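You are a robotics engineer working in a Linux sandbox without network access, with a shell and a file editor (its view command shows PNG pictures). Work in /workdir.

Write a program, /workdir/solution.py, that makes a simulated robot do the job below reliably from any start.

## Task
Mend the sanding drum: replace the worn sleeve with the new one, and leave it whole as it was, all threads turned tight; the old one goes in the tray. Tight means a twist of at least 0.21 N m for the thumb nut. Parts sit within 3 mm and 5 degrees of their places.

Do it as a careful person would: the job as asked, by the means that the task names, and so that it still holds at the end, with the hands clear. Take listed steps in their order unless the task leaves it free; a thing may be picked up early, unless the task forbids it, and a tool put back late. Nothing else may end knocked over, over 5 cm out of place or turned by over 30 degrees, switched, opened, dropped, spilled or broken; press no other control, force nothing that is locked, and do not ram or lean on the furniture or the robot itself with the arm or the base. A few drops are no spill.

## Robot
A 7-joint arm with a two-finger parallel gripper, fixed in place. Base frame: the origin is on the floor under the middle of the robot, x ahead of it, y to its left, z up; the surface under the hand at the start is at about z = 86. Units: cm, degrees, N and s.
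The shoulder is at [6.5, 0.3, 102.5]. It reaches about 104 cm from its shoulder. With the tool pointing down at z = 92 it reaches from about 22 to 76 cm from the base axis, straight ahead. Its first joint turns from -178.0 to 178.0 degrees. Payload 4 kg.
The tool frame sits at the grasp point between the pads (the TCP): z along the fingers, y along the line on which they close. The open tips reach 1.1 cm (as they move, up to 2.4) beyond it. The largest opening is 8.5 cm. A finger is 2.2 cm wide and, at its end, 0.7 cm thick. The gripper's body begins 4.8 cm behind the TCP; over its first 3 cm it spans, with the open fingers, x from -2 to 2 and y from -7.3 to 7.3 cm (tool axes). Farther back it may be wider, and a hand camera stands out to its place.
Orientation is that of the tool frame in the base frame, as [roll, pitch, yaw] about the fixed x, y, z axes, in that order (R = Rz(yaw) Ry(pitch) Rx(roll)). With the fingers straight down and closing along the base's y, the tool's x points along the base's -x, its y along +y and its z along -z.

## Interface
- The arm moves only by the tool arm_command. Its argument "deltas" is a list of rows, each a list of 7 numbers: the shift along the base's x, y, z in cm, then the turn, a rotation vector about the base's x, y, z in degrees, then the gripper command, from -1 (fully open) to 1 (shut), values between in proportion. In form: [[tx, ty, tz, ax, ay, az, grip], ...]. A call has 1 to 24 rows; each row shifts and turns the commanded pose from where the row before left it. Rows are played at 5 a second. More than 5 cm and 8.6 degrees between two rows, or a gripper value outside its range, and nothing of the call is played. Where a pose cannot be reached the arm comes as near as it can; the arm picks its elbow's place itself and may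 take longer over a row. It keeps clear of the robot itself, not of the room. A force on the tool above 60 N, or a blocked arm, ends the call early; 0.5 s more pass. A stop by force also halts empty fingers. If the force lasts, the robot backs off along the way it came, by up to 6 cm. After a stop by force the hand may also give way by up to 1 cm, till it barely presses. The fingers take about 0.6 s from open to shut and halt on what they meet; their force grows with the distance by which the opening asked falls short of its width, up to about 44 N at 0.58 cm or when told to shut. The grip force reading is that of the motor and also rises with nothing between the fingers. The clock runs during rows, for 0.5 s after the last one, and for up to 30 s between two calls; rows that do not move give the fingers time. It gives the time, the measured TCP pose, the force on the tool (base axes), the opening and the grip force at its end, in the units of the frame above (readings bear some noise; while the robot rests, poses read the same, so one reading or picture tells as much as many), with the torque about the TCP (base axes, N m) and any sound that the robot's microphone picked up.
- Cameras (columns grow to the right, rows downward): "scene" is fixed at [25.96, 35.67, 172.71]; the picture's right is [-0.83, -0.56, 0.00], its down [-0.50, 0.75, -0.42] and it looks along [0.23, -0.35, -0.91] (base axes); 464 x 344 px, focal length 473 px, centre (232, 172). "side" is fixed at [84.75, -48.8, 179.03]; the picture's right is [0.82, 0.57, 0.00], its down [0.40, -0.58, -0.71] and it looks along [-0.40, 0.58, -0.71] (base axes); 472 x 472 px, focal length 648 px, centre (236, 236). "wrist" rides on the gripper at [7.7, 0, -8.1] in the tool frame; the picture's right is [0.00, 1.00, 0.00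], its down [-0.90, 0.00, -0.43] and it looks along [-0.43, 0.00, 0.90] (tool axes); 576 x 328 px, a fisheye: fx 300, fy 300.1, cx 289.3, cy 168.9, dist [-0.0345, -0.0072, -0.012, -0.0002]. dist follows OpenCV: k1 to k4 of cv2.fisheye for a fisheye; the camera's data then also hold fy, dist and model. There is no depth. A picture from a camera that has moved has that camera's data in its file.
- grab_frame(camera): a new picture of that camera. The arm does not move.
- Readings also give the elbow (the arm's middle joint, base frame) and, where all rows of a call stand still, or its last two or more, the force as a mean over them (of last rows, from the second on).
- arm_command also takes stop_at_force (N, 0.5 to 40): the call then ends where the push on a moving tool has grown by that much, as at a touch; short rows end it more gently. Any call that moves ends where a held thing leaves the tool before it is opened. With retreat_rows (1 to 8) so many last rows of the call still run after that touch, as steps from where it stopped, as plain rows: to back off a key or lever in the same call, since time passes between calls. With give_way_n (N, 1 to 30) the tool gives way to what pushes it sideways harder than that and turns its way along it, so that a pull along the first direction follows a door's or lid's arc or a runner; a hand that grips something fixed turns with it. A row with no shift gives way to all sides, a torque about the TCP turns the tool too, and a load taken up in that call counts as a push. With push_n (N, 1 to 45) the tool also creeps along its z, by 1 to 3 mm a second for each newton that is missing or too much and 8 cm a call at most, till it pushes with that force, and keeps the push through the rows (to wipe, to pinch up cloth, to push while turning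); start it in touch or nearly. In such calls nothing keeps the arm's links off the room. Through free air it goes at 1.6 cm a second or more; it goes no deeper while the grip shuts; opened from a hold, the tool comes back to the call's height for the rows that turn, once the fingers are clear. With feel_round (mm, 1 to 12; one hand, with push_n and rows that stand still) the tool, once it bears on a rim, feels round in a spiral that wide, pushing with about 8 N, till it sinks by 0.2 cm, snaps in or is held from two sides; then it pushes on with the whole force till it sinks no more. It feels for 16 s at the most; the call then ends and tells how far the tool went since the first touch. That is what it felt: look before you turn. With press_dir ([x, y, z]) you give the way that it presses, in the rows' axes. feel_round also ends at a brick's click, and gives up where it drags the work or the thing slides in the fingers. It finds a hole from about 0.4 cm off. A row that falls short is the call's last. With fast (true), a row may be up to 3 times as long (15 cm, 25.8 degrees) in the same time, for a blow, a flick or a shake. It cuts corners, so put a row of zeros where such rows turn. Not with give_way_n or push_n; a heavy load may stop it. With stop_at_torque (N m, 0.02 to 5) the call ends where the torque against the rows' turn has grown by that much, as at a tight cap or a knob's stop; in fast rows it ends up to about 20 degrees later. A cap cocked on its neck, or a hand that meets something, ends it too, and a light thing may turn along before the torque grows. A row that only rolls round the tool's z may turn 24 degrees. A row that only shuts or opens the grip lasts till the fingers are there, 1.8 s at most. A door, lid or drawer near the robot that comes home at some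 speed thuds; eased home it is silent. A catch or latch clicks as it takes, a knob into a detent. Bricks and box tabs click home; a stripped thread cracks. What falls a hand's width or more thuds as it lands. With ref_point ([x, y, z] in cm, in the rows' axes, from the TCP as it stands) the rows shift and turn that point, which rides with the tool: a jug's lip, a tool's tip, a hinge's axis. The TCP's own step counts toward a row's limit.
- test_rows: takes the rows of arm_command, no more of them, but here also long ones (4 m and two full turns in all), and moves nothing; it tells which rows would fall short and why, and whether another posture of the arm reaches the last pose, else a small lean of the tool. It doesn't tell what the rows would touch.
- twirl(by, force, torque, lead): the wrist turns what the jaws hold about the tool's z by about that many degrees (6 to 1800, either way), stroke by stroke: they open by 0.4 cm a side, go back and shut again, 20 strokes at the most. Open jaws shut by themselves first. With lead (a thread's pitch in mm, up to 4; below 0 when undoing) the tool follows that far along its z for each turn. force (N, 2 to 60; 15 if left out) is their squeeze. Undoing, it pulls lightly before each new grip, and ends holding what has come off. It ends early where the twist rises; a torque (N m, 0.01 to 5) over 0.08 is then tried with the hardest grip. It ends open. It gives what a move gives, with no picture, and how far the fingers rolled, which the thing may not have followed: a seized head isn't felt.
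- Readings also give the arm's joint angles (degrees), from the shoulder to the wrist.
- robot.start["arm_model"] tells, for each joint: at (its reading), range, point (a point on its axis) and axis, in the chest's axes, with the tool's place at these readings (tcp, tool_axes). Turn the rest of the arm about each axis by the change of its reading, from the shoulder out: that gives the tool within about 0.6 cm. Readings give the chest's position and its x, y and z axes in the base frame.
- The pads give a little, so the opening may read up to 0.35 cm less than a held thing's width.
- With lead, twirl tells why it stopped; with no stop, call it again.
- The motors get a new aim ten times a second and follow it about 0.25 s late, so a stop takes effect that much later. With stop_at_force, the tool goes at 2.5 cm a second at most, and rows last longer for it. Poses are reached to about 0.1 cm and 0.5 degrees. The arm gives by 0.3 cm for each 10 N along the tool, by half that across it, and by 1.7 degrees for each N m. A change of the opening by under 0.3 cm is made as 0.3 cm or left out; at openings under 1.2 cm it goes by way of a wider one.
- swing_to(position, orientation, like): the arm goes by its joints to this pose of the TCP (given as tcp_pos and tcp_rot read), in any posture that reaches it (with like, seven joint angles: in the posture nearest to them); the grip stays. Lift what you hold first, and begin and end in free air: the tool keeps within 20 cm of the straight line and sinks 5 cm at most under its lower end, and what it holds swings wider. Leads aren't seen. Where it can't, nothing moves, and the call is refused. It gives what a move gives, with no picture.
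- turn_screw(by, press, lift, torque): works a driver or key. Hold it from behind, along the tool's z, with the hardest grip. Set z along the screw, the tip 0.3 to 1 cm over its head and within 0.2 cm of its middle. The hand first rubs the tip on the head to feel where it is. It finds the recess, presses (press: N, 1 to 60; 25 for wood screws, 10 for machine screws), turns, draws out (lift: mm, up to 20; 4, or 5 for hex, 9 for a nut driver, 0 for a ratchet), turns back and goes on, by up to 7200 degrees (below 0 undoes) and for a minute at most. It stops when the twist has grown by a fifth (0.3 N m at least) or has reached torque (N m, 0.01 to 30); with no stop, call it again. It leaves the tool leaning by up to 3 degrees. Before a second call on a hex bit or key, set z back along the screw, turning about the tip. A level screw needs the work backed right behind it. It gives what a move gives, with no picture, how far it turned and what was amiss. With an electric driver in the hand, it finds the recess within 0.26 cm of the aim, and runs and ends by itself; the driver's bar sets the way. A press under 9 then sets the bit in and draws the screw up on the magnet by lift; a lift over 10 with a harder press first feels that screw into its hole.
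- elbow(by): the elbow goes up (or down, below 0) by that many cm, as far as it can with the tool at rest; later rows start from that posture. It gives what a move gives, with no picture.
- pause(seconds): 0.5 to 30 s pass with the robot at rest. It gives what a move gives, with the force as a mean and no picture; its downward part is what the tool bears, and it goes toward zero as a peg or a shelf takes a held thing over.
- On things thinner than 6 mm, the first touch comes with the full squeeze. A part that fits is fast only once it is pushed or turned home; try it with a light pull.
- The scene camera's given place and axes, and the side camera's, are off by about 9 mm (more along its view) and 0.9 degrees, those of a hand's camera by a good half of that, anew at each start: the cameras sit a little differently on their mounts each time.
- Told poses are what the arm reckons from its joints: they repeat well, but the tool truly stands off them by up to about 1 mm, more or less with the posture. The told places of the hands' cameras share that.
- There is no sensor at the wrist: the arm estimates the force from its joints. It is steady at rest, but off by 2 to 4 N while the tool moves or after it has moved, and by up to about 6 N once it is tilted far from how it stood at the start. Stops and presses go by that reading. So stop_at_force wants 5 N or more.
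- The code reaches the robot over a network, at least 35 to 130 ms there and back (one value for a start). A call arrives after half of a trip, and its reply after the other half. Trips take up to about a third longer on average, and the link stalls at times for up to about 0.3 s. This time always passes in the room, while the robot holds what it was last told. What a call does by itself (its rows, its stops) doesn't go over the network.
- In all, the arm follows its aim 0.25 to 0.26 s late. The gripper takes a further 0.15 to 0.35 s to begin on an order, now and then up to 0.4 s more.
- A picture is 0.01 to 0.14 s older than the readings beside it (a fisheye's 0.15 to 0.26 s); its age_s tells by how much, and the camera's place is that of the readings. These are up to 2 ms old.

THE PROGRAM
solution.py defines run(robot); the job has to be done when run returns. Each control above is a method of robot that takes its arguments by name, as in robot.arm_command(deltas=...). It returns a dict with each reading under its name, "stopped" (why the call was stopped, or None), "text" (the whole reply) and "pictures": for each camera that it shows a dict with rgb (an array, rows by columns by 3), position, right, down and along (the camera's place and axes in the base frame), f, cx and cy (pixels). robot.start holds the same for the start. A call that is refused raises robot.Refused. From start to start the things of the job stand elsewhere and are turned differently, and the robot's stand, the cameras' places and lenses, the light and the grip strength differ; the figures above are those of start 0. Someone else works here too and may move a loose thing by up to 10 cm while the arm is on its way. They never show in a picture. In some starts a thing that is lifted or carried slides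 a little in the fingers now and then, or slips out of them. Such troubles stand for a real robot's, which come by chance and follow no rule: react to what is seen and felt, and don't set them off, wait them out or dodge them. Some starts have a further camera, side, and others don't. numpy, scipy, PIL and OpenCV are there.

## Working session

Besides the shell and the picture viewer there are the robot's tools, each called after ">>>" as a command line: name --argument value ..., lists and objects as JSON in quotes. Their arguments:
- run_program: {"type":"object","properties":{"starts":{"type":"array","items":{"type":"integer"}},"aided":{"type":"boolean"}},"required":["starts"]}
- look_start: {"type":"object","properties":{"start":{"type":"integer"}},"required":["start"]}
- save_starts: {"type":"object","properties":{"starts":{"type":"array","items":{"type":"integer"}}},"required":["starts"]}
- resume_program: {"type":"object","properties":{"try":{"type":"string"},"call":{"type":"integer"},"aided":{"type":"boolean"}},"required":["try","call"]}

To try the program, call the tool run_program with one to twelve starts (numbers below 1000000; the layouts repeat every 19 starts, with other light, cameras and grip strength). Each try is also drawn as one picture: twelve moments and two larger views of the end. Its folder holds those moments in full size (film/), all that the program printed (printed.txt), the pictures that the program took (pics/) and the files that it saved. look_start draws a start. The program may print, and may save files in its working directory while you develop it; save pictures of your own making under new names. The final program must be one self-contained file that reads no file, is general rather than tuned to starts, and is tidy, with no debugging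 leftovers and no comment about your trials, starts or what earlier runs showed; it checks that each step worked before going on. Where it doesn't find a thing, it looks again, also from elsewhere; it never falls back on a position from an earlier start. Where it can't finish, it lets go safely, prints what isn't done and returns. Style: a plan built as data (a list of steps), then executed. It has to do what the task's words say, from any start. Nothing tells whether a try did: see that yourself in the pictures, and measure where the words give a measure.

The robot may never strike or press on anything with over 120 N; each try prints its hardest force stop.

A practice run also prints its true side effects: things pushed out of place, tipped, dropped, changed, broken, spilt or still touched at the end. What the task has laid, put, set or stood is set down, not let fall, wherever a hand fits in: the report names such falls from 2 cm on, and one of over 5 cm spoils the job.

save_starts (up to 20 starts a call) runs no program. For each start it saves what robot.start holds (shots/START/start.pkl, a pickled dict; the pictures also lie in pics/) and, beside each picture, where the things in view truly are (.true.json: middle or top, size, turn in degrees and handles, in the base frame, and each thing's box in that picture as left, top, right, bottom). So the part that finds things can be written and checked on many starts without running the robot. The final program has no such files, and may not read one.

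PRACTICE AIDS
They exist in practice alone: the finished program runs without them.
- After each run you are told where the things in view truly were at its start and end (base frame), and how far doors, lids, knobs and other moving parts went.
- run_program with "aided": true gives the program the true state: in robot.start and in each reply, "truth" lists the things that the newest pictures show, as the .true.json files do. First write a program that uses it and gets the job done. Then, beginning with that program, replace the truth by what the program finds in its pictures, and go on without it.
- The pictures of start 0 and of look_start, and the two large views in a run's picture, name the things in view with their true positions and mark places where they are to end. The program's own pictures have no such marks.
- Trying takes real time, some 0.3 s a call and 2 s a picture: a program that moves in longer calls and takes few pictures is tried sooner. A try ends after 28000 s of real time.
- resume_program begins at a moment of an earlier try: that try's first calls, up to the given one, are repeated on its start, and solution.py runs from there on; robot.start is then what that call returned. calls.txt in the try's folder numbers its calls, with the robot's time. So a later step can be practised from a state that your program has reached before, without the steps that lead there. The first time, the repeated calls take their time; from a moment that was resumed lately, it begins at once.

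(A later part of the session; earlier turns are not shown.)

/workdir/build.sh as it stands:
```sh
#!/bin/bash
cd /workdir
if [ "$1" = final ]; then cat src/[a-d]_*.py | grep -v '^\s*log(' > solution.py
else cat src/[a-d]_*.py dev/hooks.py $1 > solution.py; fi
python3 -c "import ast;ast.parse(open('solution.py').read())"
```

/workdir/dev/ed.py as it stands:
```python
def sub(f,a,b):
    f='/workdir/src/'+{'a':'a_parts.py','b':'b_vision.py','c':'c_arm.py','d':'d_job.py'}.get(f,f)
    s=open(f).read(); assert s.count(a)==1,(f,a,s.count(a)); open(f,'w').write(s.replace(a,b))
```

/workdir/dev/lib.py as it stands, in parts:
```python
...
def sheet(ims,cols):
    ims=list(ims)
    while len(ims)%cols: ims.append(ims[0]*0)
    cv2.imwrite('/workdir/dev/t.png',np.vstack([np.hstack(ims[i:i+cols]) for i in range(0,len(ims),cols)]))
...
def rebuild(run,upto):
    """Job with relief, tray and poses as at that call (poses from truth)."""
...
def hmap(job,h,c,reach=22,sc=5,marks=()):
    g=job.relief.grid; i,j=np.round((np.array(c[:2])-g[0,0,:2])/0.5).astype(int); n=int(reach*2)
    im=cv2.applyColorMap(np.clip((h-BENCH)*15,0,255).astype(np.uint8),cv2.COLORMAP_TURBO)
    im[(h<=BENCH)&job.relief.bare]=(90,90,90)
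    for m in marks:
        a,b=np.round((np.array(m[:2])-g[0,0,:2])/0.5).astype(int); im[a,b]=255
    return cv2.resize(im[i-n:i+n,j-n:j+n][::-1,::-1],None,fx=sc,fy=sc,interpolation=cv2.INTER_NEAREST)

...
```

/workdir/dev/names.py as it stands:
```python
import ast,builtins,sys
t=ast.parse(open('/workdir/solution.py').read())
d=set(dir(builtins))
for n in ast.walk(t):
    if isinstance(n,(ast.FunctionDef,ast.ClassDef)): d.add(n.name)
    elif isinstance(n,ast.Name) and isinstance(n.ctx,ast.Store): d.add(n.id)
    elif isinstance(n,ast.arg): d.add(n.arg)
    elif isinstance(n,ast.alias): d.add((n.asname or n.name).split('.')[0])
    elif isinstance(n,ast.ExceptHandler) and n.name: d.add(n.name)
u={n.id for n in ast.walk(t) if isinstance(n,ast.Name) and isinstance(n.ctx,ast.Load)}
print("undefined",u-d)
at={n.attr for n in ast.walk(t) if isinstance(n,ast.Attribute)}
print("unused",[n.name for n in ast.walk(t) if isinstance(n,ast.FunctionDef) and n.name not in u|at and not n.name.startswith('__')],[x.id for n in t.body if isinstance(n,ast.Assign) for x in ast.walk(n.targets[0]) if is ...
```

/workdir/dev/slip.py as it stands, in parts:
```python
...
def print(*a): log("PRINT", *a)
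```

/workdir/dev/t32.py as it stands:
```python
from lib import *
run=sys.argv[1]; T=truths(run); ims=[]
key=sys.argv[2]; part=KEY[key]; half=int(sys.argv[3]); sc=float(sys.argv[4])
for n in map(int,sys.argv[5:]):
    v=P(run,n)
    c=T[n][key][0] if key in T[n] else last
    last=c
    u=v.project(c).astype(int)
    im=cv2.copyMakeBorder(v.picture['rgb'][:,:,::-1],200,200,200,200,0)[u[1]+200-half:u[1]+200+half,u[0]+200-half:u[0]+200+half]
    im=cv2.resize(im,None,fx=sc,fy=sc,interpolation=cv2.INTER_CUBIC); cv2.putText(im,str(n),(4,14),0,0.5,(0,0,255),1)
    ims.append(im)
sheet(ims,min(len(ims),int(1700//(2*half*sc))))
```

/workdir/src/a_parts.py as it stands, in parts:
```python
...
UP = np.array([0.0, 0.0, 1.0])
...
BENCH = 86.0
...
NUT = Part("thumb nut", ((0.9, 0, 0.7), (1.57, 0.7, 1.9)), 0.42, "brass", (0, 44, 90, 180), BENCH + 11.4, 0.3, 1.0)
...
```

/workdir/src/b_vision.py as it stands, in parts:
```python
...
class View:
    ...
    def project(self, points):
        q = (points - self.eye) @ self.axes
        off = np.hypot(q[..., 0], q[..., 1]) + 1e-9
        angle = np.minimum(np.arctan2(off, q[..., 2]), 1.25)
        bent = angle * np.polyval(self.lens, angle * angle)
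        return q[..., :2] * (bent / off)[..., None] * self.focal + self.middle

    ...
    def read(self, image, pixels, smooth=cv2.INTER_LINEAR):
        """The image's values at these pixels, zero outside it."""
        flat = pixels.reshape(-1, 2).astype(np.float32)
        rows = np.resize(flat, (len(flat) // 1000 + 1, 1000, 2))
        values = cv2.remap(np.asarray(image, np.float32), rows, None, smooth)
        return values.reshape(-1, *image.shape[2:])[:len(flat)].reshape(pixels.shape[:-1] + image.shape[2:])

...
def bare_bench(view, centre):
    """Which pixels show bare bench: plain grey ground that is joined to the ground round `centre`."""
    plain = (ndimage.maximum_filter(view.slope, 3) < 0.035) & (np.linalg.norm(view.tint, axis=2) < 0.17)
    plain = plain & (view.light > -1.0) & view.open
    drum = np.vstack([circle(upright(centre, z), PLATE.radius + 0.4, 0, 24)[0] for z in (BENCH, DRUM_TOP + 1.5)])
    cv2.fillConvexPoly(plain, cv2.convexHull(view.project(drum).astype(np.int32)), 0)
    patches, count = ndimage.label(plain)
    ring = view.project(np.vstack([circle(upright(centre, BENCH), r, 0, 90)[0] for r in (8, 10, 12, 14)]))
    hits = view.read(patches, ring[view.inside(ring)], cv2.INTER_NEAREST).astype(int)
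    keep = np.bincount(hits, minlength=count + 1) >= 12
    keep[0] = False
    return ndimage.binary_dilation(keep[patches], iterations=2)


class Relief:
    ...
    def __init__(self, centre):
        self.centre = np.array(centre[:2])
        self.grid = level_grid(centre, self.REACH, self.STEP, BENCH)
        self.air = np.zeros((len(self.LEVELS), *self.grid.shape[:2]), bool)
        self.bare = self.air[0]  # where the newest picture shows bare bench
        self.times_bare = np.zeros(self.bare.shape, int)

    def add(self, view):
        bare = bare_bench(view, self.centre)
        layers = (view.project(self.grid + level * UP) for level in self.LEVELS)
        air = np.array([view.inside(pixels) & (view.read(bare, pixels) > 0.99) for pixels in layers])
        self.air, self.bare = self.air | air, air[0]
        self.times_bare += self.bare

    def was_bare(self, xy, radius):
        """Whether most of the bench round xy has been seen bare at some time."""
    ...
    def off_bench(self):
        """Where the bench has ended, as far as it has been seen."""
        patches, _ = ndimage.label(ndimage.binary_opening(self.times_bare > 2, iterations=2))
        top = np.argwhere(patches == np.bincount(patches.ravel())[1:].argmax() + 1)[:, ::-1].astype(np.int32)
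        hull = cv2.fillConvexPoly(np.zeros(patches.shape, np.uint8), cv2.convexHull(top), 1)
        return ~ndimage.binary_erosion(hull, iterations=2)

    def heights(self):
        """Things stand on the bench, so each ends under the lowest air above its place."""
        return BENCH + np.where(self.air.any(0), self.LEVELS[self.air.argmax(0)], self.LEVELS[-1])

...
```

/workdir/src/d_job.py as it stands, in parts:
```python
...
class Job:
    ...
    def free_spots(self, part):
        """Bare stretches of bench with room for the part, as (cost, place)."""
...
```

View /workdir/dev/t.png

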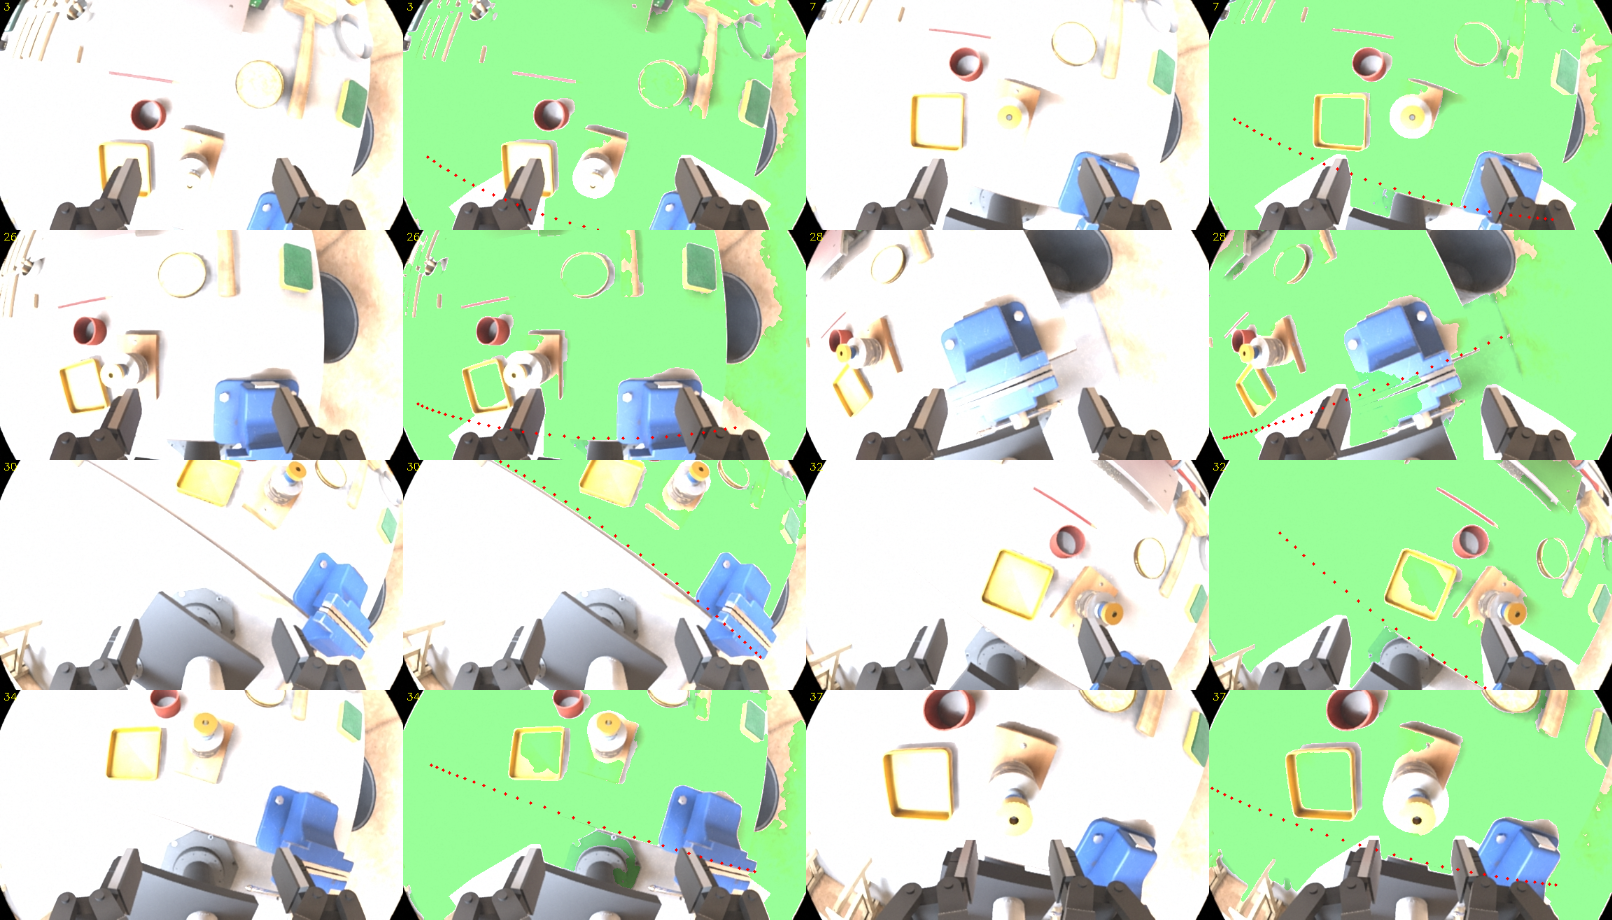

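```bash
cd /workdir/dev && cat > e42.py <<'E'
from ed import sub
sub('b','''    """Which pixels show bare bench: plain grey ground that is joined to the ground round `centre`."""''',
'''    """Which pixels show bare bench: plain grey ground that is joined to the ground round `centre`.

    Also which show a wide white stretch cut off from it: the floor, which other views may not tell from the bench.
    """''')
sub('b','''    keep[0] = False
    return ndimage.binary_dilation(keep[patches], iterations=2)''','''    white = np.bincount(patches[view.washed], minlength=count + 1) > patches.size / 10
    keep[0] = white[0] = False
    return ndimage.binary_dilation(keep[patches], iterations=2), (white & ~keep & keep.any())[patches]''')
sub('b','''        self.times_bare = np.zeros(self.bare.shape, int)
''','''        self.times_bare = np.zeros(self.bare.shape, int)
        self.floor = np.zeros_like(self.bare)
''')
sub('b','''        bare = bare_bench(view, self.centre)
        layers = (view.project(self.grid + level * UP) for level in self.LEVELS)
''','''        bare, floor = bare_bench(view, self.centre)
        layers = [view.project(self.grid + level * UP) for level in self.LEVELS]
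''')
sub('b','''        self.times_bare += self.bare
''','''        self.times_bare += self.bare
        self.floor |= view.read(floor, layers[0]) > 0.5
''')
sub('b','''        return ~ndimage.binary_erosion(hull, iterations=2)''','''        return ~ndimage.binary_erosion(hull, iterations=2) | ndimage.binary_dilation(self.floor, iterations=6)''')
E
python3 e42.py; cat > t34.py <<'E'
from lib import *
ims=[]
for run in sys.argv[1:]:
    job=rebuild(run,38); job.poses={p:job.poses[p] for p in job.poses}
    off=job.relief.off_bench(); h=job.heights(); h[off]=BENCH+16.5
    job.relief.bare=job.relief.bare&~off
    sp=job.free_spots(NUT)[:3]
    print(run,job.relief.floor.sum(),[(round(c,1),(s[:2]-job.axis).round(1)) for c,s in sp])
    ims.append(hmap(job,h,job.axis,30,3,[s for c,s in sp]))
sheet(ims,4)
E
python3 t34.py 024_start35 024_start1033 024_start1071 024_start1040
```

```text
024_start35 4577 [(np.float64(-5.8), array([-2. , 26.5])), (np.float64(-5.4), array([-3.5, 28.5])), (np.float64(-5.4), array([  5., -21.]))]
024_start1033 4445 [(np.float64(-4.9), array([-8. , -9.5])), (np.float64(-4.8), array([ -1., -10.])), (np.float64(-4.5), array([ -5.5, -10. ]))]
024_start1071 0 [(np.float64(-4.7), array([-8.5, -9.5])), (np.float64(-4.5), array([ -6., -10.])), (np.float64(-4.5), array([ -1.5, -10. ]))]
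024_start1040 0 [(np.float64(-5.7), array([  3. , -11.5])), (np.float64(-5.1), array([  4.5, -13.5])), (np.float64(-4.8), array([  0. , -10.5]))]
```

View /workdir/dev/t.png

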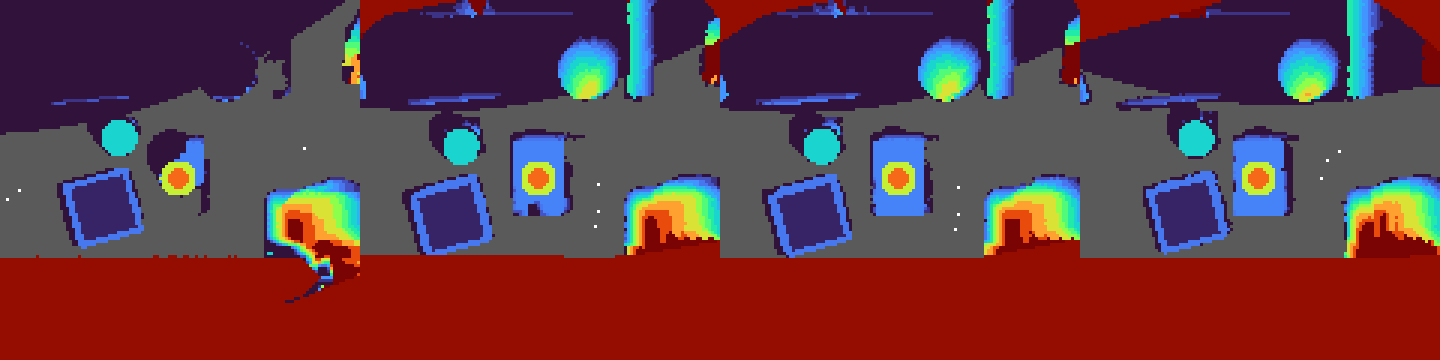

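```bash
cd /workdir && ./build.sh && python3 dev/names.py
```

```text
undefined set()
unused [] []
```

>>> run_program --starts '[35]' --aided true

```text
start 35: the program ran to its end; ended at 1097 s after 486 calls; force stops 0; side effects: none; picture: runs/025_start35/film.png
truly, at the start (base frame, cm): new sleeve middle [54.1, 23.0, 88.5], turned -104.0 degrees; pressure plate middle [47.4, 13.0, 95.6], turned -90.0 degrees; blue collar middle [47.4, 13.0, 96.8], turned -90.0 degrees; thumb nut middle [47.4, 13.0, 98.3], turned -90.0 degrees; worn sleeve middle [47.4, 13.0, 92.5], turned -90.0 degrees; drum scrap top [42.5, 25.6, 86.4], turned -75.0 degrees; tray middle [42.5, 25.6, 87.2], turned -75.0 degrees; vice jaw middle [33.4, -10.0, 93.0], slid to 0.0 (shut 0.0, open 8.0); vice screw bar middle [25.9, -10.0, 90.6], turned to 0.0 degrees (shut 0.0, open 200.0); pencil middle [60.5, 28.0, 86.4], turned -85.0 degrees; open wax tin middle [65.0, 5.0, 87.1], turned -90.0 degrees
truly, at the end (base frame, cm): new sleeve middle [47.4, 13.1, 92.5], turned -112.0 degrees; pressure plate middle [47.4, 13.0, 95.6], turned -95.0 degrees; blue collar middle [47.4, 13.0, 96.8], turned -123.0 degrees; thumb nut middle [47.4, 13.0, 98.3], turned -19.0 degrees; worn sleeve middle [42.6, 25.5, 88.9], turned -87.0 degrees; drum scrap top [42.5, 25.6, 86.4], turned -75.0 degrees; tray middle [42.5, 25.6, 87.2], turned -75.0 degrees; vice jaw middle [33.4, -10.0, 93.0], slid to 0.0 (shut 0.0, open 8.0); open wax tin middle [65.0, 5.0, 87.1], turned -90.0 degrees; pencil middle [60.5, 28.0, 86.4], turned -85.0 degrees; vice screw bar middle [25.9, -10.0, 90.6], turned to 0.0 degrees (shut 0.0, open 200.0); sander switch middle [79.5, 10.0, 91.5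], turned to -10.0 degrees (shut -10.0, open 10.0); sanding disc middle [82.5, 24.0, 99.0], turned to 0.0 degrees (shut 0.0, open 360.0)
truly, parts that move: vice jaw slides from 0 (shut) to 80 (open) mm: 0 at the start, 0 to 0 on the way, 0 at the end; vice screw bar turns from 0 (shut) to 200 (open) degrees: 0 at the start, 0 to 0 on the way, 0 at the end; sander switch turns from -10 (shut) to 10 (open) degrees: -10 at the start, -10 to -10 on the way, -10 at the end; sanding disc turns from 0 (shut) to 360 (open) degrees: 0 at the start, 0 to 0 on the way, 0 at the end
take off the blue collar: the blue collar is not to be seen within reach
The drum is mended.
```

```bash
cd /workdir && awk '{ if (match($0,/^  #[0-9]+/)) n=substr($0,4,RLENGTH-3)+0; if ($0 ~ /^(PRINT|spot|sight|on drum|threaded|in tray|felt)/) print n": "$0 }' runs/025_start35/log.txt | sed 's/array//' | cut -c1-110 | uniq -f1 -c | sed 's/^ *1 //' | head -70
```

```text
37: on drum thumb nut 0.68 -0.07
85: spot [44.34 39.09 86.  ] 135.56 0.0 0.0
100: sight thumb nut 1.5 0.89 (([44.38, 39.05, 86.95]), 0, 0)
106: on drum blue collar 0.0 -0.08
108: on drum blue collar 0.0 0.03
111: on drum blue collar 0.0 -0.02
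      8 113: sight blue collar 22 0 None
129: sight blue collar 22 0.43 (([42.77, -6.26, 87.1 ]), 90, 80)
131: sight blue collar 22 0 None
133: sight blue collar 22 0.44 (([44.17, -5.84, 87.1 ]), 90, 3)
      4 135: sight blue collar 22 0 None
145: on drum blue collar 0.0 -0.1
147: on drum blue collar 0.88 0.02
155: spot [59.34  0.09 86.  ] 30.09 -0.0 -0.0
168: sight blue collar 1.5 0 None
168: sight blue collar 12 0 None
      2 171: sight blue collar 22 0 None
175: sight blue collar 22 0.83 (([59.28, -0.06, 86.55]), 0, 0)
178: sight blue collar 1.5 0 None
178: sight blue collar 12 0 None
181: sight blue collar 22 0 None
183: sight blue collar 22 0.87 (([59.25, -0.04, 86.55]), 0, 0)
186: sight blue collar 1.5 0 None
186: sight blue collar 12 0 None
189: sight blue collar 22 0.88 (([59.25, -0.02, 86.55]), 0, 0)
192: sight blue collar 1.5 0 None
192: sight blue collar 12 0 None
      2 195: sight blue collar 22 0 None
199: sight blue collar 22 0.44 (([42.76, -6.3 , 87.1 ]), 90, 80)
201: sight blue collar 22 0 None
203: sight blue collar 22 0.79 (([59.21, -0.12, 86.55]), 0, 0)
206: sight blue collar 1.5 0 None
206: sight blue collar 12 0 None
      4 209: sight blue collar 22 0 None
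219: on drum blue collar 0.0 -0.19
221: on drum blue collar 0.0 -0.35
224: on drum blue collar 0.0 -0.27
224: PRINT take off the blue collar: the blue collar is not to be seen within reach
228: sight blue collar 22 0 None
230: sight blue collar 22 0.85 (([59.23, -0.05, 86.55]), 0, 0)
233: sight blue collar 1.5 0 None
233: sight blue collar 12 0 None
236: sight blue collar 22 0.85 (([59.23, -0.05, 86.55]), 0, 0)
239: sight blue collar 1.5 0.87 (([59.21, -0.03, 86.55]), 0, 0)
246: spot [51.84 33.59 86.  ] 36.23 0.0 0.0
259: sight blue collar 1.5 0 None
259: sight blue collar 12 0 None
      2 262: sight blue collar 22 0 None
266: sight blue collar 22 0.91 (([51.86, 33.61, 86.55]), 0, 0)
269: sight blue collar 1.5 0.86 (([51.86, 33.63, 86.55]), 0, 0)
275: on drum pressure plate 0.65 0.19
282: spot [58.34 10.59 86.  ] 11.44 0.0 0.0
295: sight pressure plate 1.5 0.6 (([58.26, 10.69, 86.65]), 0, 0)
301: on drum worn sleeve 0.86 -0.38
308: spot [42.52 25.59 86.4 ] 20.02 -0.0 -0.0
320: in tray 0.81
324: sight new sleeve 1.5 0.74 (([54.05, 23.07, 88.5 ]), 0, 0)
338: threaded new sleeve 89.96
342: on drum new sleeve 0.86 -0.36
346: sight pressure plate 1.5 0.64 (([58.28, 10.72, 86.65]), 0, 0)
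361: threaded pressure plate 95.0
365: on drum pressure plate 0.7 -0.02
369: sight blue collar 1.5 0 None
369: sight blue collar 12 0 None
      2 372: sight blue collar 22 0 None
376: sight blue collar 22 0.91 (([51.87, 33.64, 86.55]), 0, 0)
379: sight blue collar 1.5 0.85 (([51.86, 33.63, 86.55]), 0, 0)
393: threaded blue collar 96.32
397: on drum blue collar 0.0 -0.16
399: on drum blue collar 0.91 0.06
```

```bash
cd /workdir/dev && python3 t32.py 025_start35 blu 45 2.3 106 108 111 145 147 168 178 186 259 269 369 397 399 239
```

```text
(no output)
```

View /workdir/dev/t.png

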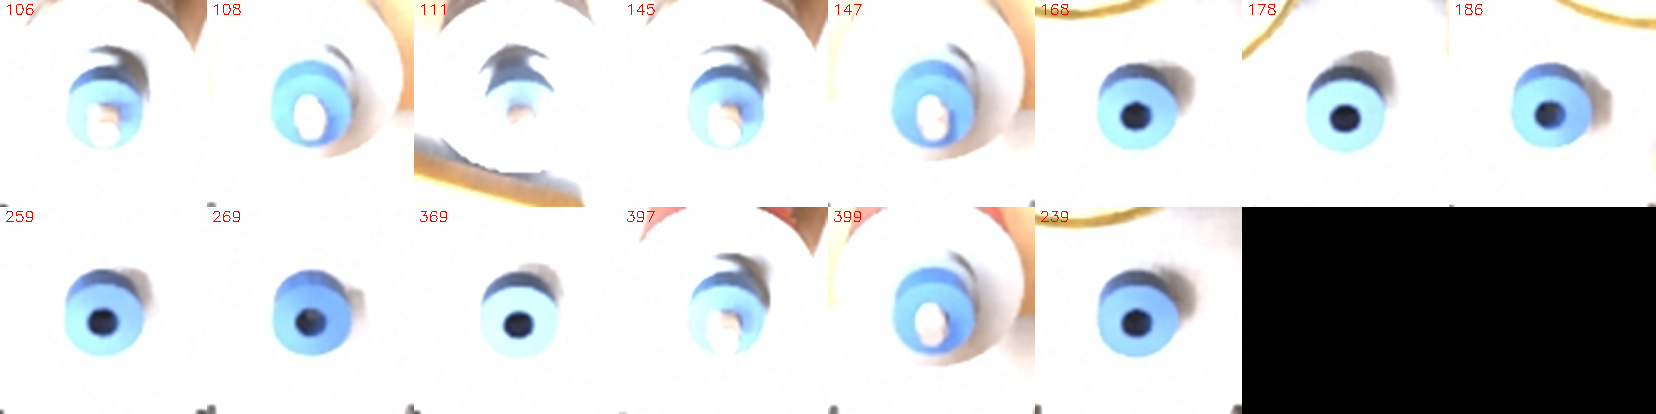

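```bash
cd /workdir/dev && python3 - <<'E'
from ed import sub
sub('b','"blue": ((200, 270)','"blue": ((170, 270)')
E
cat slip.py; cat ../build.sh
```

```text
LIMIT = 2600
_play = Arm.play
_state = dict(rng=None, job=None, n=0, armed=None)
_init = Job.__init__
def _jinit(self, robot):
    _init(self, robot); _state["job"] = self
    _state["rng"] = np.random.default_rng(int(abs(np.sum(robot.start["tcp_pos"])) * 100 + robot.start["pictures"]["wrist"]["rgb"][::7, ::7].sum()) + SEED)
Job.__init__ = _jinit
def _slip_play(self, rows, **options):
    job, rng = _state["job"], _state["rng"]
    rows = np.array(rows, float)
    long = np.linalg.norm(rows[:, :3].sum(0)) > 5
    if job and job.held and long and job.held not in job.fallen and _state["n"] < DROPS and job.held.name in WHICH and rng.random() < CHANCE:
        moving = int((np.abs(rows).sum(1) > 0).sum()); k = int(rng.integers(1, moving + 1))
        end = self.aim[0] + rows[:k, :3].sum(0)
        if end[2] > BENCH + 7 and (apart(end, job.axis) > 1.5 or end[2] > TRAVEL - 1):
            _state["n"] += 1
            head = rows[:k].copy(); tilt = rng.uniform(2, 8) * bearing(rng.uniform(0, 360))
            stopped = _play(self, np.vstack([head, [[0, 0, 0, *tilt]]]), **options)
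            if stopped: return stopped
            gap = self.asked_gap; self.asked_gap = self.gap + 0.8
            drift = rows[k - 1, :3] * [0.5, 0.5, 0]
            _play(self, [[*drift, 0, 0, 0]] * 3); self.fingers(gap)
            log("DROP", job.held.name, self.place - [*job.axis, BENCH])
            return "the held thing left the tool"
    return _play(self, rows, **options)
Arm.play = _slip_play
SEED, DROPS, CHANCE = 1, 3, 0.16
WHICH = [p.name for p in (NUT, COLLAR, PLATE, WORN, NEW)]
def print(*a): log("PRINT", *a)
#!/bin/bash
cd /workdir
if [ "$1" = final ]; then cat src/[a-d]_*.py | grep -v '^\s*log(' > solution.py
else cat src/[a-d]_*.py dev/hooks.py $1 > solution.py; fi
python3 -c "import ast;ast.parse(open('solution.py').read())"
```

```bash
cd /workdir && ./build.sh dev/slip.py
```

```text
(no output)
```

>>> run_program --starts '[19,21,27,28,29,31,43,44,45,46]' --aided true

```text
start 19: the program ran to its end; ended at 896 s after 413 calls; force stops 0; side effects: none; picture: runs/026_start19/film.png
truly, at the start (base frame, cm): new sleeve middle [58.3, 21.5, 88.5], turned -117.0 degrees; pressure plate middle [52.4, 8.0, 95.6], turned -90.0 degrees; blue collar middle [52.4, 8.0, 96.8], turned -90.0 degrees; thumb nut middle [52.4, 8.0, 98.3], turned -90.0 degrees; worn sleeve middle [52.4, 8.0, 92.5], turned -90.0 degrees; drum scrap top [45.7, 23.3, 86.4], turned -92.0 degrees; vice jaw middle [38.4, -15.0, 93.0], slid to 0.0 (shut 0.0, open 8.0); vice screw bar middle [30.9, -15.0, 90.6], turned to 0.0 degrees (shut 0.0, open 200.0)
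truly, at the end (base frame, cm): new sleeve middle [52.4, 8.0, 92.5], turned -115.0 degrees; pressure plate middle [52.5, 8.0, 95.6], turned 122.0 degrees; blue collar middle [52.5, 8.0, 96.8], turned -4.0 degrees; thumb nut middle [52.4, 8.0, 98.3], turned 143.0 degrees; worn sleeve middle [45.9, 23.2, 88.9], turned -88.0 degrees; drum scrap top [45.7, 23.3, 86.4], turned -92.0 degrees; tray middle [45.7, 23.3, 87.2], turned -92.0 degrees; vice jaw middle [38.4, -15.0, 93.0], slid to 0.0 (shut 0.0, open 8.0); open wax tin middle [70.0, 0.0, 87.1], turned -90.0 degrees; pencil middle [65.5, 23.0, 86.4], turned -85.0 degrees; vice screw bar middle [30.9, -15.0, 90.6], turned to 0.0 degrees (shut 0.0, open 200.0); sander switch middle [84.5, 5.0, 91.5], turned to -10.0 degrees (shut -10.0, open 10.0); sanding disc middle [87.6, 19.0, 99.0], turned to 0.0 degrees (shut 0.0, open 360.0)
truly, parts that move: vice jaw slides from 0 (shut) to 80 (open) mm: 0 at the start, 0 to 0 on the way, 0 at the end; vice screw bar turns from 0 (shut) to 200 (open) degrees: 0 at the start, 0 to 0 on the way, 0 at the end; sanding disc turns from 0 (shut) to 360 (open) degrees: 0 at the start, 0 to 0 on the way, 0 at the end; sander switch turns from -10 (shut) to 10 (open) degrees: -10 at the start, -10 to -10 on the way, -10 at the end

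start 21: the program ran to its end; ended at 995 s after 451 calls; force stops 0; side effects: none; picture: runs/026_start21/film.png
truly, at the start (base frame, cm): new sleeve middle [54.1, 12.4, 88.5], turned 177.0 degrees; pressure plate middle [62.4, 3.0, 95.6], turned -90.0 degrees; blue collar middle [62.4, 3.0, 96.8], turned -90.0 degrees; thumb nut middle [62.4, 3.0, 98.3], turned -90.0 degrees; worn sleeve middle [62.4, 3.0, 92.5], turned -90.0 degrees; drum scrap top [65.7, 17.9, 86.4], turned -67.0 degrees; vice jaw middle [48.4, -20.0, 93.0], slid to 0.0 (shut 0.0, open 8.0); vice screw bar middle [40.9, -20.0, 90.6], turned to 0.0 degrees (shut 0.0, open 200.0)
truly, at the end (base frame, cm): new sleeve middle [62.4, 3.0, 92.5], turned -147.0 degrees; pressure plate middle [62.4, 2.9, 95.6], turned -90.0 degrees; blue collar middle [62.4, 3.0, 96.8], turned -74.0 degrees; thumb nut middle [62.4, 3.0, 98.3], turned -92.0 degrees; worn sleeve middle [65.2, 17.2, 88.9], turned 107.0 degrees; drum scrap top [65.0, 17.5, 86.4], turned -65.0 degrees; tray middle [65.0, 17.5, 87.2], turned -65.0 degrees; vice jaw middle [48.4, -20.0, 93.0], slid to 0.0 (shut 0.0, open 8.0); open wax tin middle [80.0, -5.0, 87.1], turned -90.0 degrees; pencil middle [75.5, 18.0, 86.4], turned -85.0 degrees; vice screw bar middle [40.9, -20.0, 90.6], turned to 0.0 degrees (shut 0.0, open 200.0); sander switch middle [94.5, 0.0, 91.5], turned to -10.0 degrees (shut -10.0, open 10.0); sanding disc middle [97.6, 14.0, 99.0], turned to 0.0 degrees (shut 0.0, open 360.0)
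truly, parts that move: vice jaw slides from 0 (shut) to 80 (open) mm: 0 at the start, 0 to 0 on the way, 0 at the end; vice screw bar turns from 0 (shut) to 200 (open) degrees: 0 at the start, 0 to 0 on the way, 0 at the end; sanding disc turns from 0 (shut) to 360 (open) degrees: 0 at the start, 0 to 0 on the way, 0 at the end; sander switch turns from -10 (shut) to 10 (open) degrees: -10 at the start, -10 to -10 on the way, -10 at the end

start 27: the program ran to its end; ended at 673 s after 325 calls; force stops 0; side effects: none; picture: runs/026_start27/film.png
truly, at the start (base frame, cm): new sleeve middle [72.9, 23.9, 88.5], turned 24.0 degrees; pressure plate middle [67.4, 13.0, 95.6], turned -90.0 degrees; blue collar middle [67.4, 13.0, 96.8], turned -90.0 degrees; thumb nut middle [67.4, 13.0, 98.3], turned -90.0 degrees; worn sleeve middle [67.4, 13.0, 92.5], turned -90.0 degrees; drum scrap top [61.6, 28.7, 86.4], turned -79.0 degrees; vice screw bar middle [45.9, -10.0, 90.6], turned to 0.0 degrees (shut 0.0, open 200.0); vice jaw middle [53.4, -10.0, 93.0], slid to 0.0 (shut 0.0, open 8.0)
truly, at the end (base frame, cm): new sleeve middle [67.4, 13.0, 92.5], turned 14.0 degrees; pressure plate middle [61.2, 3.2, 86.6], turned -154.0 degrees; blue collar middle [58.0, 18.1, 86.5], turned -83.0 degrees; thumb nut middle [70.0, 1.5, 86.9], turned 62.0 degrees; worn sleeve middle [61.6, 28.5, 88.9], turned -29.0 degrees; drum scrap top [61.6, 28.6, 86.4], turned -79.0 degrees; vice jaw middle [53.4, -10.0, 93.0], slid to 0.0 (shut 0.0, open 8.0); vice screw bar middle [45.9, -10.0, 90.6], turned to 0.0 degrees (shut 0.0, open 200.0); open wax tin middle [85.0, 5.0, 87.1], turned -90.0 degrees; tray middle [61.6, 28.6, 87.2], turned -79.0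 degrees; pencil middle [80.5, 28.0, 86.4], turned -85.0 degrees; finishing sponge middle [88.0, -18.0, 87.6]; sander switch middle [99.5, 10.0, 91.5], turned to -10.0 degrees (shut -10.0, open 10.0)
truly, parts that move: vice screw bar turns from 0 (shut) to 200 (open) degrees: 0 at the start, 0 to 0 on the way, 0 at the end; vice jaw slides from 0 (shut) to 80 (open) mm: 0 at the start, 0 to 0 on the way, 0 at the end; sander switch turns from -10 (shut) to 10 (open) degrees: -10 at the start, -10 to -10 on the way, -10 at the end; sanding disc turns from 0 (shut) to 360 (open) degrees: 0 at the start, 0 to 0 on the way, 0 at the end

start 28: the program ran to its end; ended at 808 s after 387 calls; force stops 0; side effects: none; picture: runs/026_start28/film.png
truly, at the start (base frame, cm): new sleeve middle [58.9, 13.2, 88.5], turned 64.0 degrees; pressure plate middle [52.4, 3.0, 95.6], turned -90.0 degrees; blue collar middle [52.4, 3.0, 96.8], turned -90.0 degrees; thumb nut middle [52.4, 3.0, 98.3], turned -90.0 degrees; worn sleeve middle [52.4, 3.0, 92.5], turned -90.0 degrees; drum scrap top [47.4, 12.7, 86.4], turned -95.0 degrees; vice jaw middle [38.4, -20.0, 93.0], slid to 0.0 (shut 0.0, open 8.0); vice screw bar middle [30.9, -20.0, 90.6], turned to 0.0 degrees (shut 0.0, open 200.0); tray middle [47.4, 12.7, 87.2], turned -95.0 degrees
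truly, at the end (base frame, cm): new sleeve middle [52.4, 2.9, 92.5], turned 69.0 degrees; pressure plate middle [52.4, 3.0, 95.6], turned -90.0 degrees; blue collar middle [52.4, 3.0, 96.8], turned -111.0 degrees; thumb nut middle [52.4, 3.0, 98.3], turned 178.0 degrees; worn sleeve middle [47.3, 12.4, 88.9], turned -78.0 degrees; drum scrap top [47.4, 12.7, 86.4], turned -95.0 degrees; tray middle [47.4, 12.7, 87.2], turned -95.0 degrees; vice jaw middle [38.4, -20.0, 93.0], slid to 0.0 (shut 0.0, open 8.0); open wax tin middle [70.0, -5.0, 87.1], turned -90.0 degrees; pencil middle [65.5, 18.0, 86.4], turned -85.0 degrees; vice screw bar middle [30.9, -20.0, 90.6], turned to 0.0 degrees (shut 0.0, open 200.0); sander switch middle [84.5, 0.0, 91.5], turned to -10.0 degrees (shut -10.0, open 10.0); sanding disc middle [87.6, 14.0, 99.0], turned to 0.0 degrees (shut 0.0, open 360.0)
truly, parts that move: vice jaw slides from 0 (shut) to 80 (open) mm: 0 at the start, 0 to 0 on the way, 0 at the end; vice screw bar turns from 0 (shut) to 200 (open) degrees: 0 at the start, 0 to 0 on the way, 0 at the end; sanding disc turns from 0 (shut) to 360 (open) degrees: 0 at the start, 0 to 0 on the way, 0 at the end; sander switch turns from -10 (shut) to 10 (open) degrees: -10 at the start, -10 to -10 on the way, -10 at the end

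start 29: the program ran to its end; ended at 914 s after 429 calls; force stops 0; side effects: none; picture: runs/026_start29/film.png
truly, at the start (base frame, cm): new sleeve middle [59.3, 21.9, 88.5], turned -95.0 degrees; pressure plate middle [52.4, 8.0, 95.6], turned -90.0 degrees; blue collar middle [52.4, 8.0, 96.8], turned -90.0 degrees; thumb nut middle [52.4, 8.0, 98.3], turned -90.0 degrees; worn sleeve middle [52.4, 8.0, 92.5], turned -90.0 degrees; drum scrap top [46.6, 26.0, 86.4], turned -114.0 degrees; vice jaw middle [38.4, -15.0, 93.0], slid to 0.0 (shut 0.0, open 8.0); vice screw bar middle [30.9, -15.0, 90.6], turned to 0.0 degrees (shut 0.0, open 200.0); finishing sponge middle [73.0, -23.0, 87.6]; open wax tin middle [70.0, 0.0, 87.1], turned -90.0 degrees
truly, at the end (base frame, cm): new sleeve middle [52.4, 8.0, 92.5], turned -168.0 degrees; pressure plate middle [52.3, 8.0, 95.6], turned 54.0 degrees; blue collar middle [52.4, 8.0, 96.8], turned -67.0 degrees; thumb nut middle [52.4, 8.0, 98.3], turned -138.0 degrees; worn sleeve middle [46.5, 25.9, 88.9], turned -83.0 degrees; drum scrap top [46.6, 26.0, 86.4], turned -114.0 degrees; vice jaw middle [38.4, -15.0, 93.0], slid to 0.0 (shut 0.0, open 8.0); tray middle [46.6, 26.0, 87.2], turned -114.0 degrees; open wax tin middle [70.0, 0.0, 87.1], turned -90.0 degrees; pencil middle [65.5, 23.0, 86.4], turned -85.0 degrees; vice screw bar middle [30.9, -15.0, 90.6], turned to 0.0 degrees (shut 0.0, open 200.0); sander switch middle [84.5, 5.0, 91.5], turned to -10.0 degrees (shut -10.0, open 10.0); sanding disc middle [87.6, 19.0, 99.0], turned to 0.0 degrees (shut 0.0, open 360.0)
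truly, parts that move: vice jaw slides from 0 (shut) to 80 (open) mm: 0 at the start, 0 to 0 on the way, 0 at the end; vice screw bar turns from 0 (shut) to 200 (open) degrees: 0 at the start, 0 to 0 on the way, 0 at the end; sanding disc turns from 0 (shut) to 360 (open) degrees: 0 at the start, 0 to 0 on the way, 0 at the end; sander switch turns from -10 (shut) to 10 (open) degrees: -10 at the start, -10 to -10 on the way, -10 at the end

start 31: the program ran to its end; ended at 850 s after 397 calls; force stops 0; side effects: none; picture: runs/026_start31/film.png
truly, at the start (base frame, cm): new sleeve middle [51.0, 28.4, 88.5], turned 92.0 degrees; pressure plate middle [52.4, 3.0, 95.6], turned -90.0 degrees; blue collar middle [52.4, 3.0, 96.8], turned -90.0 degrees; thumb nut middle [52.4, 3.0, 98.3], turned -90.0 degrees; worn sleeve middle [52.4, 3.0, 92.5], turned -90.0 degrees; drum scrap top [45.1, 17.1, 86.4], turned -82.0 degrees; vice jaw middle [38.4, -20.0, 93.0], slid to 0.0 (shut 0.0, open 8.0); vice screw bar middle [30.9, -20.0, 90.6], turned to 0.0 degrees (shut 0.0, open 200.0); finishing sponge middle [73.0, -28.0, 87.6]; open wax tin middle [70.0, -5.0, 87.1], turned -90.0 degrees
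truly, at the end (base frame, cm): new sleeve middle [52.4, 3.0, 92.5], turned 3.0 degrees; pressure plate middle [52.4, 3.0, 95.6], turned -90.0 degrees; blue collar middle [52.4, 3.0, 96.8], turned -29.0 degrees; thumb nut middle [52.4, 3.0, 98.3], turned 2.0 degrees; worn sleeve middle [45.1, 17.2, 88.9], turned -70.0 degrees; drum scrap top [45.1, 17.1, 86.4], turned -82.0 degrees; tray middle [45.1, 17.1, 87.2], turned -82.0 degrees; vice jaw middle [38.4, -20.0, 93.0], slid to 0.0 (shut 0.0, open 8.0); open wax tin middle [70.0, -5.0, 87.1], turned -90.0 degrees; pencil middle [65.6, 17.9, 86.4], turned -85.0 degrees; vice screw bar middle [30.9, -20.0, 90.6], turned to 0.0 degrees (shut 0.0, open 200.0); sander switch middle [84.5, 0.0, 91.5], turned to -10.0 degrees (shut -10.0, open 10.0); sanding disc middle [87.6, 14.0, 99.0], turned to 0.0 degrees (shut 0.0, open 360.0)
truly, parts that move: vice jaw slides from 0 (shut) to 80 (open) mm: 0 at the start, 0 to 0 on the way, 0 at the end; vice screw bar turns from 0 (shut) to 200 (open) degrees: 0 at the start, 0 to 0 on the way, 0 at the end; sanding disc turns from 0 (shut) to 360 (open) degrees: 0 at the start, 0 to 0 on the way, 0 at the end; sander switch turns from -10 (shut) to 10 (open) degrees: -10 at the start, -10 to -10 on the way, -10 at the end

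start 43: the program ran to its end; ended at 243 s after 102 calls; force stops 0; side effects: none; picture: runs/026_start43/film.png
truly, at the start (base frame, cm): new sleeve middle [72.7, 21.1, 88.5], turned 167.0 degrees; pressure plate middle [67.4, 3.0, 95.6], turned -90.0 degrees; blue collar middle [67.4, 3.0, 96.8], turned -90.0 degrees; thumb nut middle [67.4, 3.0, 98.3], turned -90.0 degrees; worn sleeve middle [67.4, 3.0, 92.5], turned -90.0 degrees; drum scrap top [60.4, 14.9, 86.4], turned -97.0 degrees; vice jaw middle [53.4, -20.0, 93.0], slid to 0.0 (shut 0.0, open 8.0); vice screw bar middle [45.9, -20.0, 90.6], turned to 0.0 degrees (shut 0.0, open 200.0); tray middle [60.4, 14.9, 87.2], turned -97.0 degrees
truly, at the end (base frame, cm): new sleeve middle [72.7, 21.1, 88.5], turned 167.0 degrees; pressure plate middle [67.4, 3.0, 95.6], turned -90.0 degrees; blue collar middle [67.4, 3.0, 96.8], turned -90.0 degrees; thumb nut middle [74.3, -13.1, 86.9], turned 53.0 degrees; worn sleeve middle [67.4, 3.0, 92.5], turned -90.0 degrees; drum scrap top [60.4, 14.9, 86.4], turned -97.0 degrees; vice jaw middle [53.4, -20.0, 93.0], slid to 0.0 (shut 0.0, open 8.0); open wax tin middle [85.0, -5.0, 87.1], turned -90.0 degrees; vice screw bar middle [45.9, -20.0, 90.6], turned to 0.0 degrees (shut 0.0, open 200.0); tray middle [60.4, 14.9, 87.2], turned -97.0 degrees; finishing sponge middle [88.0, -28.0, 87.6]; pencil middle [80.5, 18.0, 86.4], turned -85.0 degrees; wooden mallet middle [96.0, -13.0, 89.0], turned 2.0 degrees; sanding disc middle [102.5, 14.0, 99.0], turned to 0.0 degrees (shut 0.0, open 360.0); steel dish middle [105.0, -27.0, 87.8], turned -90.0 degrees
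truly, parts that move: vice jaw slides from 0 (shut) to 80 (open) mm: 0 at the start, 0 to 0 on the way, 0 at the end; vice screw bar turns from 0 (shut) to 200 (open) degrees: 0 at the start, 0 to 0 on the way, 0 at the end; sanding disc turns from 0 (shut) to 360 (open) degrees: 0 at the start, 0 to 0 on the way, 0 at the end; sander switch turns from -10 (shut) to 10 (open) degrees: -10 at the start, -10 to -10 on the way, -10 at the end

start 44: the program ran to its end; ended at 1309 s after 432 calls; force stops 0; side effects: drum worn on the floor; drum worn was dropped, not set down; picture: runs/026_start44/film.png
truly, at the start (base frame, cm): new sleeve middle [71.8, 17.2, 88.5], turned 67.0 degrees; pressure plate middle [67.4, -2.0, 95.6], turned -90.0 degrees; blue collar middle [67.4, -2.0, 96.8], turned -90.0 degrees; thumb nut middle [67.4, -2.0, 98.3], turned -90.0 degrees; worn sleeve middle [67.4, -2.0, 92.5], turned -90.0 degrees; drum scrap top [59.2, 12.5, 86.4], turned -90.0 degrees; vice screw bar middle [45.9, -25.0, 90.6], turned to 0.0 degrees (shut 0.0, open 200.0); vice jaw middle [53.4, -25.0, 93.0], slid to 0.0 (shut 0.0, open 8.0)
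truly, at the end (base frame, cm): new sleeve middle [71.8, 17.2, 88.5], turned 67.0 degrees; pressure plate middle [63.9, 26.4, 86.6], turned -79.0 degrees; blue collar middle [69.2, 9.9, 86.5], turned -104.0 degrees; thumb nut middle [68.5, -13.0, 86.9], turned -159.0 degrees; worn sleeve middle [28.6, 2.9, 2.7], turned -75.0 degrees; drum scrap top [59.2, 12.5, 86.4], turned -90.0 degrees; tray middle [59.2, 12.5, 87.2], turned -90.0 degrees; pine offcut middle [82.0, 30.0, 87.0], turned -80.0 degrees; pencil middle [80.5, 13.0, 86.4], turned -85.0 degrees; dowel pin middle [90.8, 32.7, 89.4], turned -90.0 degrees; dowel pin middle [92.0, 30.6, 89.4], turned -90.0 degrees; rough spacer block middle [85.5, 43.5, 87.0], turned 2.0 degrees; dowel tin middle [92.0, 32.0, 88.0], turned -90.0 degrees; dowel pin middle [93.2, 32.7, 89.4], turned -90.0 degrees; rough spacer block middle [85.9, 48.5, 87.0], turned -2.0 degrees
truly, parts that move: vice screw bar turns from 0 (shut) to 200 (open) degrees: 0 at the start, 0 to 0 on the way, 0 at the end; vice jaw slides from 0 (shut) to 80 (open) mm: 0 at the start, 0 to 0 on the way, 0 at the end; sanding disc turns from 0 (shut) to 360 (open) degrees: 0 at the start, 0 to 0 on the way, 0 at the end; sander switch turns from -10 (shut) to 10 (open) degrees: -10 at the start, -10 to -10 on the way, -10 at the end

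start 45: the program ran to its end; ended at 1539 s after 509 calls; force stops 0; side effects: none; picture: runs/026_start45/film.png
truly, at the start (base frame, cm): new sleeve middle [62.7, 20.8, 88.5], turned 180.0 degrees; pressure plate middle [57.4, 8.0, 95.6], turned -90.0 degrees; blue collar middle [57.4, 8.0, 96.8], turned -90.0 degrees; thumb nut middle [57.4, 8.0, 98.3], turned -90.0 degrees; worn sleeve middle [57.4, 8.0, 92.5], turned -90.0 degrees; drum scrap top [50.9, 22.8, 86.4], turned -75.0 degrees; vice jaw middle [43.4, -15.0, 93.0], slid to 0.0 (shut 0.0, open 8.0); vice screw bar middle [35.9, -15.0, 90.6], turned to 0.0 degrees (shut 0.0, open 200.0); tray middle [50.9, 22.8, 87.2], turned -75.0 degrees
truly, at the end (base frame, cm): new sleeve middle [56.7, 6.7, 96.4], turned -169.0 degrees; pressure plate middle [69.3, 8.0, 86.6], turned 59.0 degrees; blue collar middle [58.2, -3.1, 86.5], turned -102.0 degrees; thumb nut middle [65.5, -2.5, 86.9], turned -83.0 degrees; worn sleeve middle [50.9, 22.8, 88.9], turned -73.0 degrees; drum scrap top [50.9, 22.8, 86.4], turned -75.0 degrees; tray middle [50.9, 22.8, 87.2], turned -75.0 degrees; open wax tin middle [75.0, 0.0, 87.1], turned -90.0 degrees; pencil middle [70.5, 23.0, 86.4], turned -85.0 degrees; vice jaw middle [43.4, -15.0, 93.0], slid to 0.0 (shut 0.0, open 8.0); vice screw bar middle [35.9, -15.0, 90.6], turned to 0.0 degrees (shut 0.0, open 200.0); sander switch middle [89.5, 5.0, 91.5], turned to -10.0 degrees (shut -10.0, open 10.0); sanding disc middle [92.6, 19.0, 99.0], turned to 0.0 degrees (shut 0.0, open 360.0); pine offcut middle [72.0, 40.0, 87.0], turned -80.0 degrees; finishing sponge middle [78.0, -23.0, 87.6]; wooden mallet middle [86.0, -8.0, 89.0], turned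 2.0 degrees
truly, parts that move: vice jaw slides from 0 (shut) to 80 (open) mm: 0 at the start, 0 to 0 on the way, 0 at the end; vice screw bar turns from 0 (shut) to 200 (open) degrees: 0 at the start, 0 to 0 on the way, 0 at the end; sanding disc turns from 0 (shut) to 360 (open) degrees: 0 at the start, 0 to 0 on the way, 0 at the end; sander switch turns from -10 (shut) to 10 (open) degrees: -10 at the start, -10 to -10 on the way, -10 at the end

start 46: the program ran to its end; ended at 1310 s after 454 calls; force stops 0; side effects: drum worn on the floor; drum worn was dropped, not set down; picture: runs/026_start46/film.png
truly, at the start (base frame, cm): new sleeve middle [72.9, 23.9, 88.5], turned 24.0 degrees; pressure plate middle [67.4, 13.0, 95.6], turned -90.0 degrees; blue collar middle [67.4, 13.0, 96.8], turned -90.0 degrees; thumb nut middle [67.4, 13.0, 98.3], turned -90.0 degrees; worn sleeve middle [67.4, 13.0, 92.5], turned -90.0 degrees; drum scrap top [61.6, 28.7, 86.4], turned -79.0 degrees; vice screw bar middle [45.9, -10.0, 90.6], turned to 0.0 degrees (shut 0.0, open 200.0); vice jaw middle [53.4, -10.0, 93.0], slid to 0.0 (shut 0.0, open 8.0)
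truly, at the end (base frame, cm): new sleeve middle [72.9, 23.9, 88.5], turned 24.0 degrees; pressure plate middle [61.9, 3.0, 86.6], turned -10.0 degrees; blue collar middle [57.4, 18.1, 86.5], turned -83.0 degrees; thumb nut middle [69.8, 1.1, 86.9], turned 61.0 degrees; worn sleeve middle [33.6, 20.9, 2.7], turned -155.0 degrees; drum scrap top [61.6, 28.7, 86.4], turned -79.0 degrees; tray middle [61.6, 28.7, 87.2], turned -79.0 degrees; open wax tin middle [85.0, 5.0, 87.1], turned -90.0 degrees; pencil middle [80.5, 28.0, 86.4], turned -85.0 degrees; vice jaw middle [53.4, -10.0, 93.0], slid to 0.0 (shut 0.0, open 8.0); vice screw bar middle [45.9, -10.0, 90.6], turned to 0.0 degrees (shut 0.0, open 200.0); pine offcut middle [82.0, 45.0, 87.0], turned -80.0 degrees; finishing sponge middle [88.0, -18.0, 87.6]; wooden mallet middle [96.0, -3.0, 89.0], turned 2.0 degrees
truly, parts that move: vice screw bar turns from 0 (shut) to 200 (open) degrees: 0 at the start, 0 to 0 on the way, 0 at the end; vice jaw slides from 0 (shut) to 80 (open) mm: 0 at the start, 0 to 0 on the way, 0 at the end; sander switch turns from -10 (shut) to 10 (open) degrees: -10 at the start, -10 to -10 on the way, -10 at the end; sanding disc turns from 0 (shut) to 360 (open) degrees: 0 at the start, 0 to 0 on the way, 0 at the end
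```

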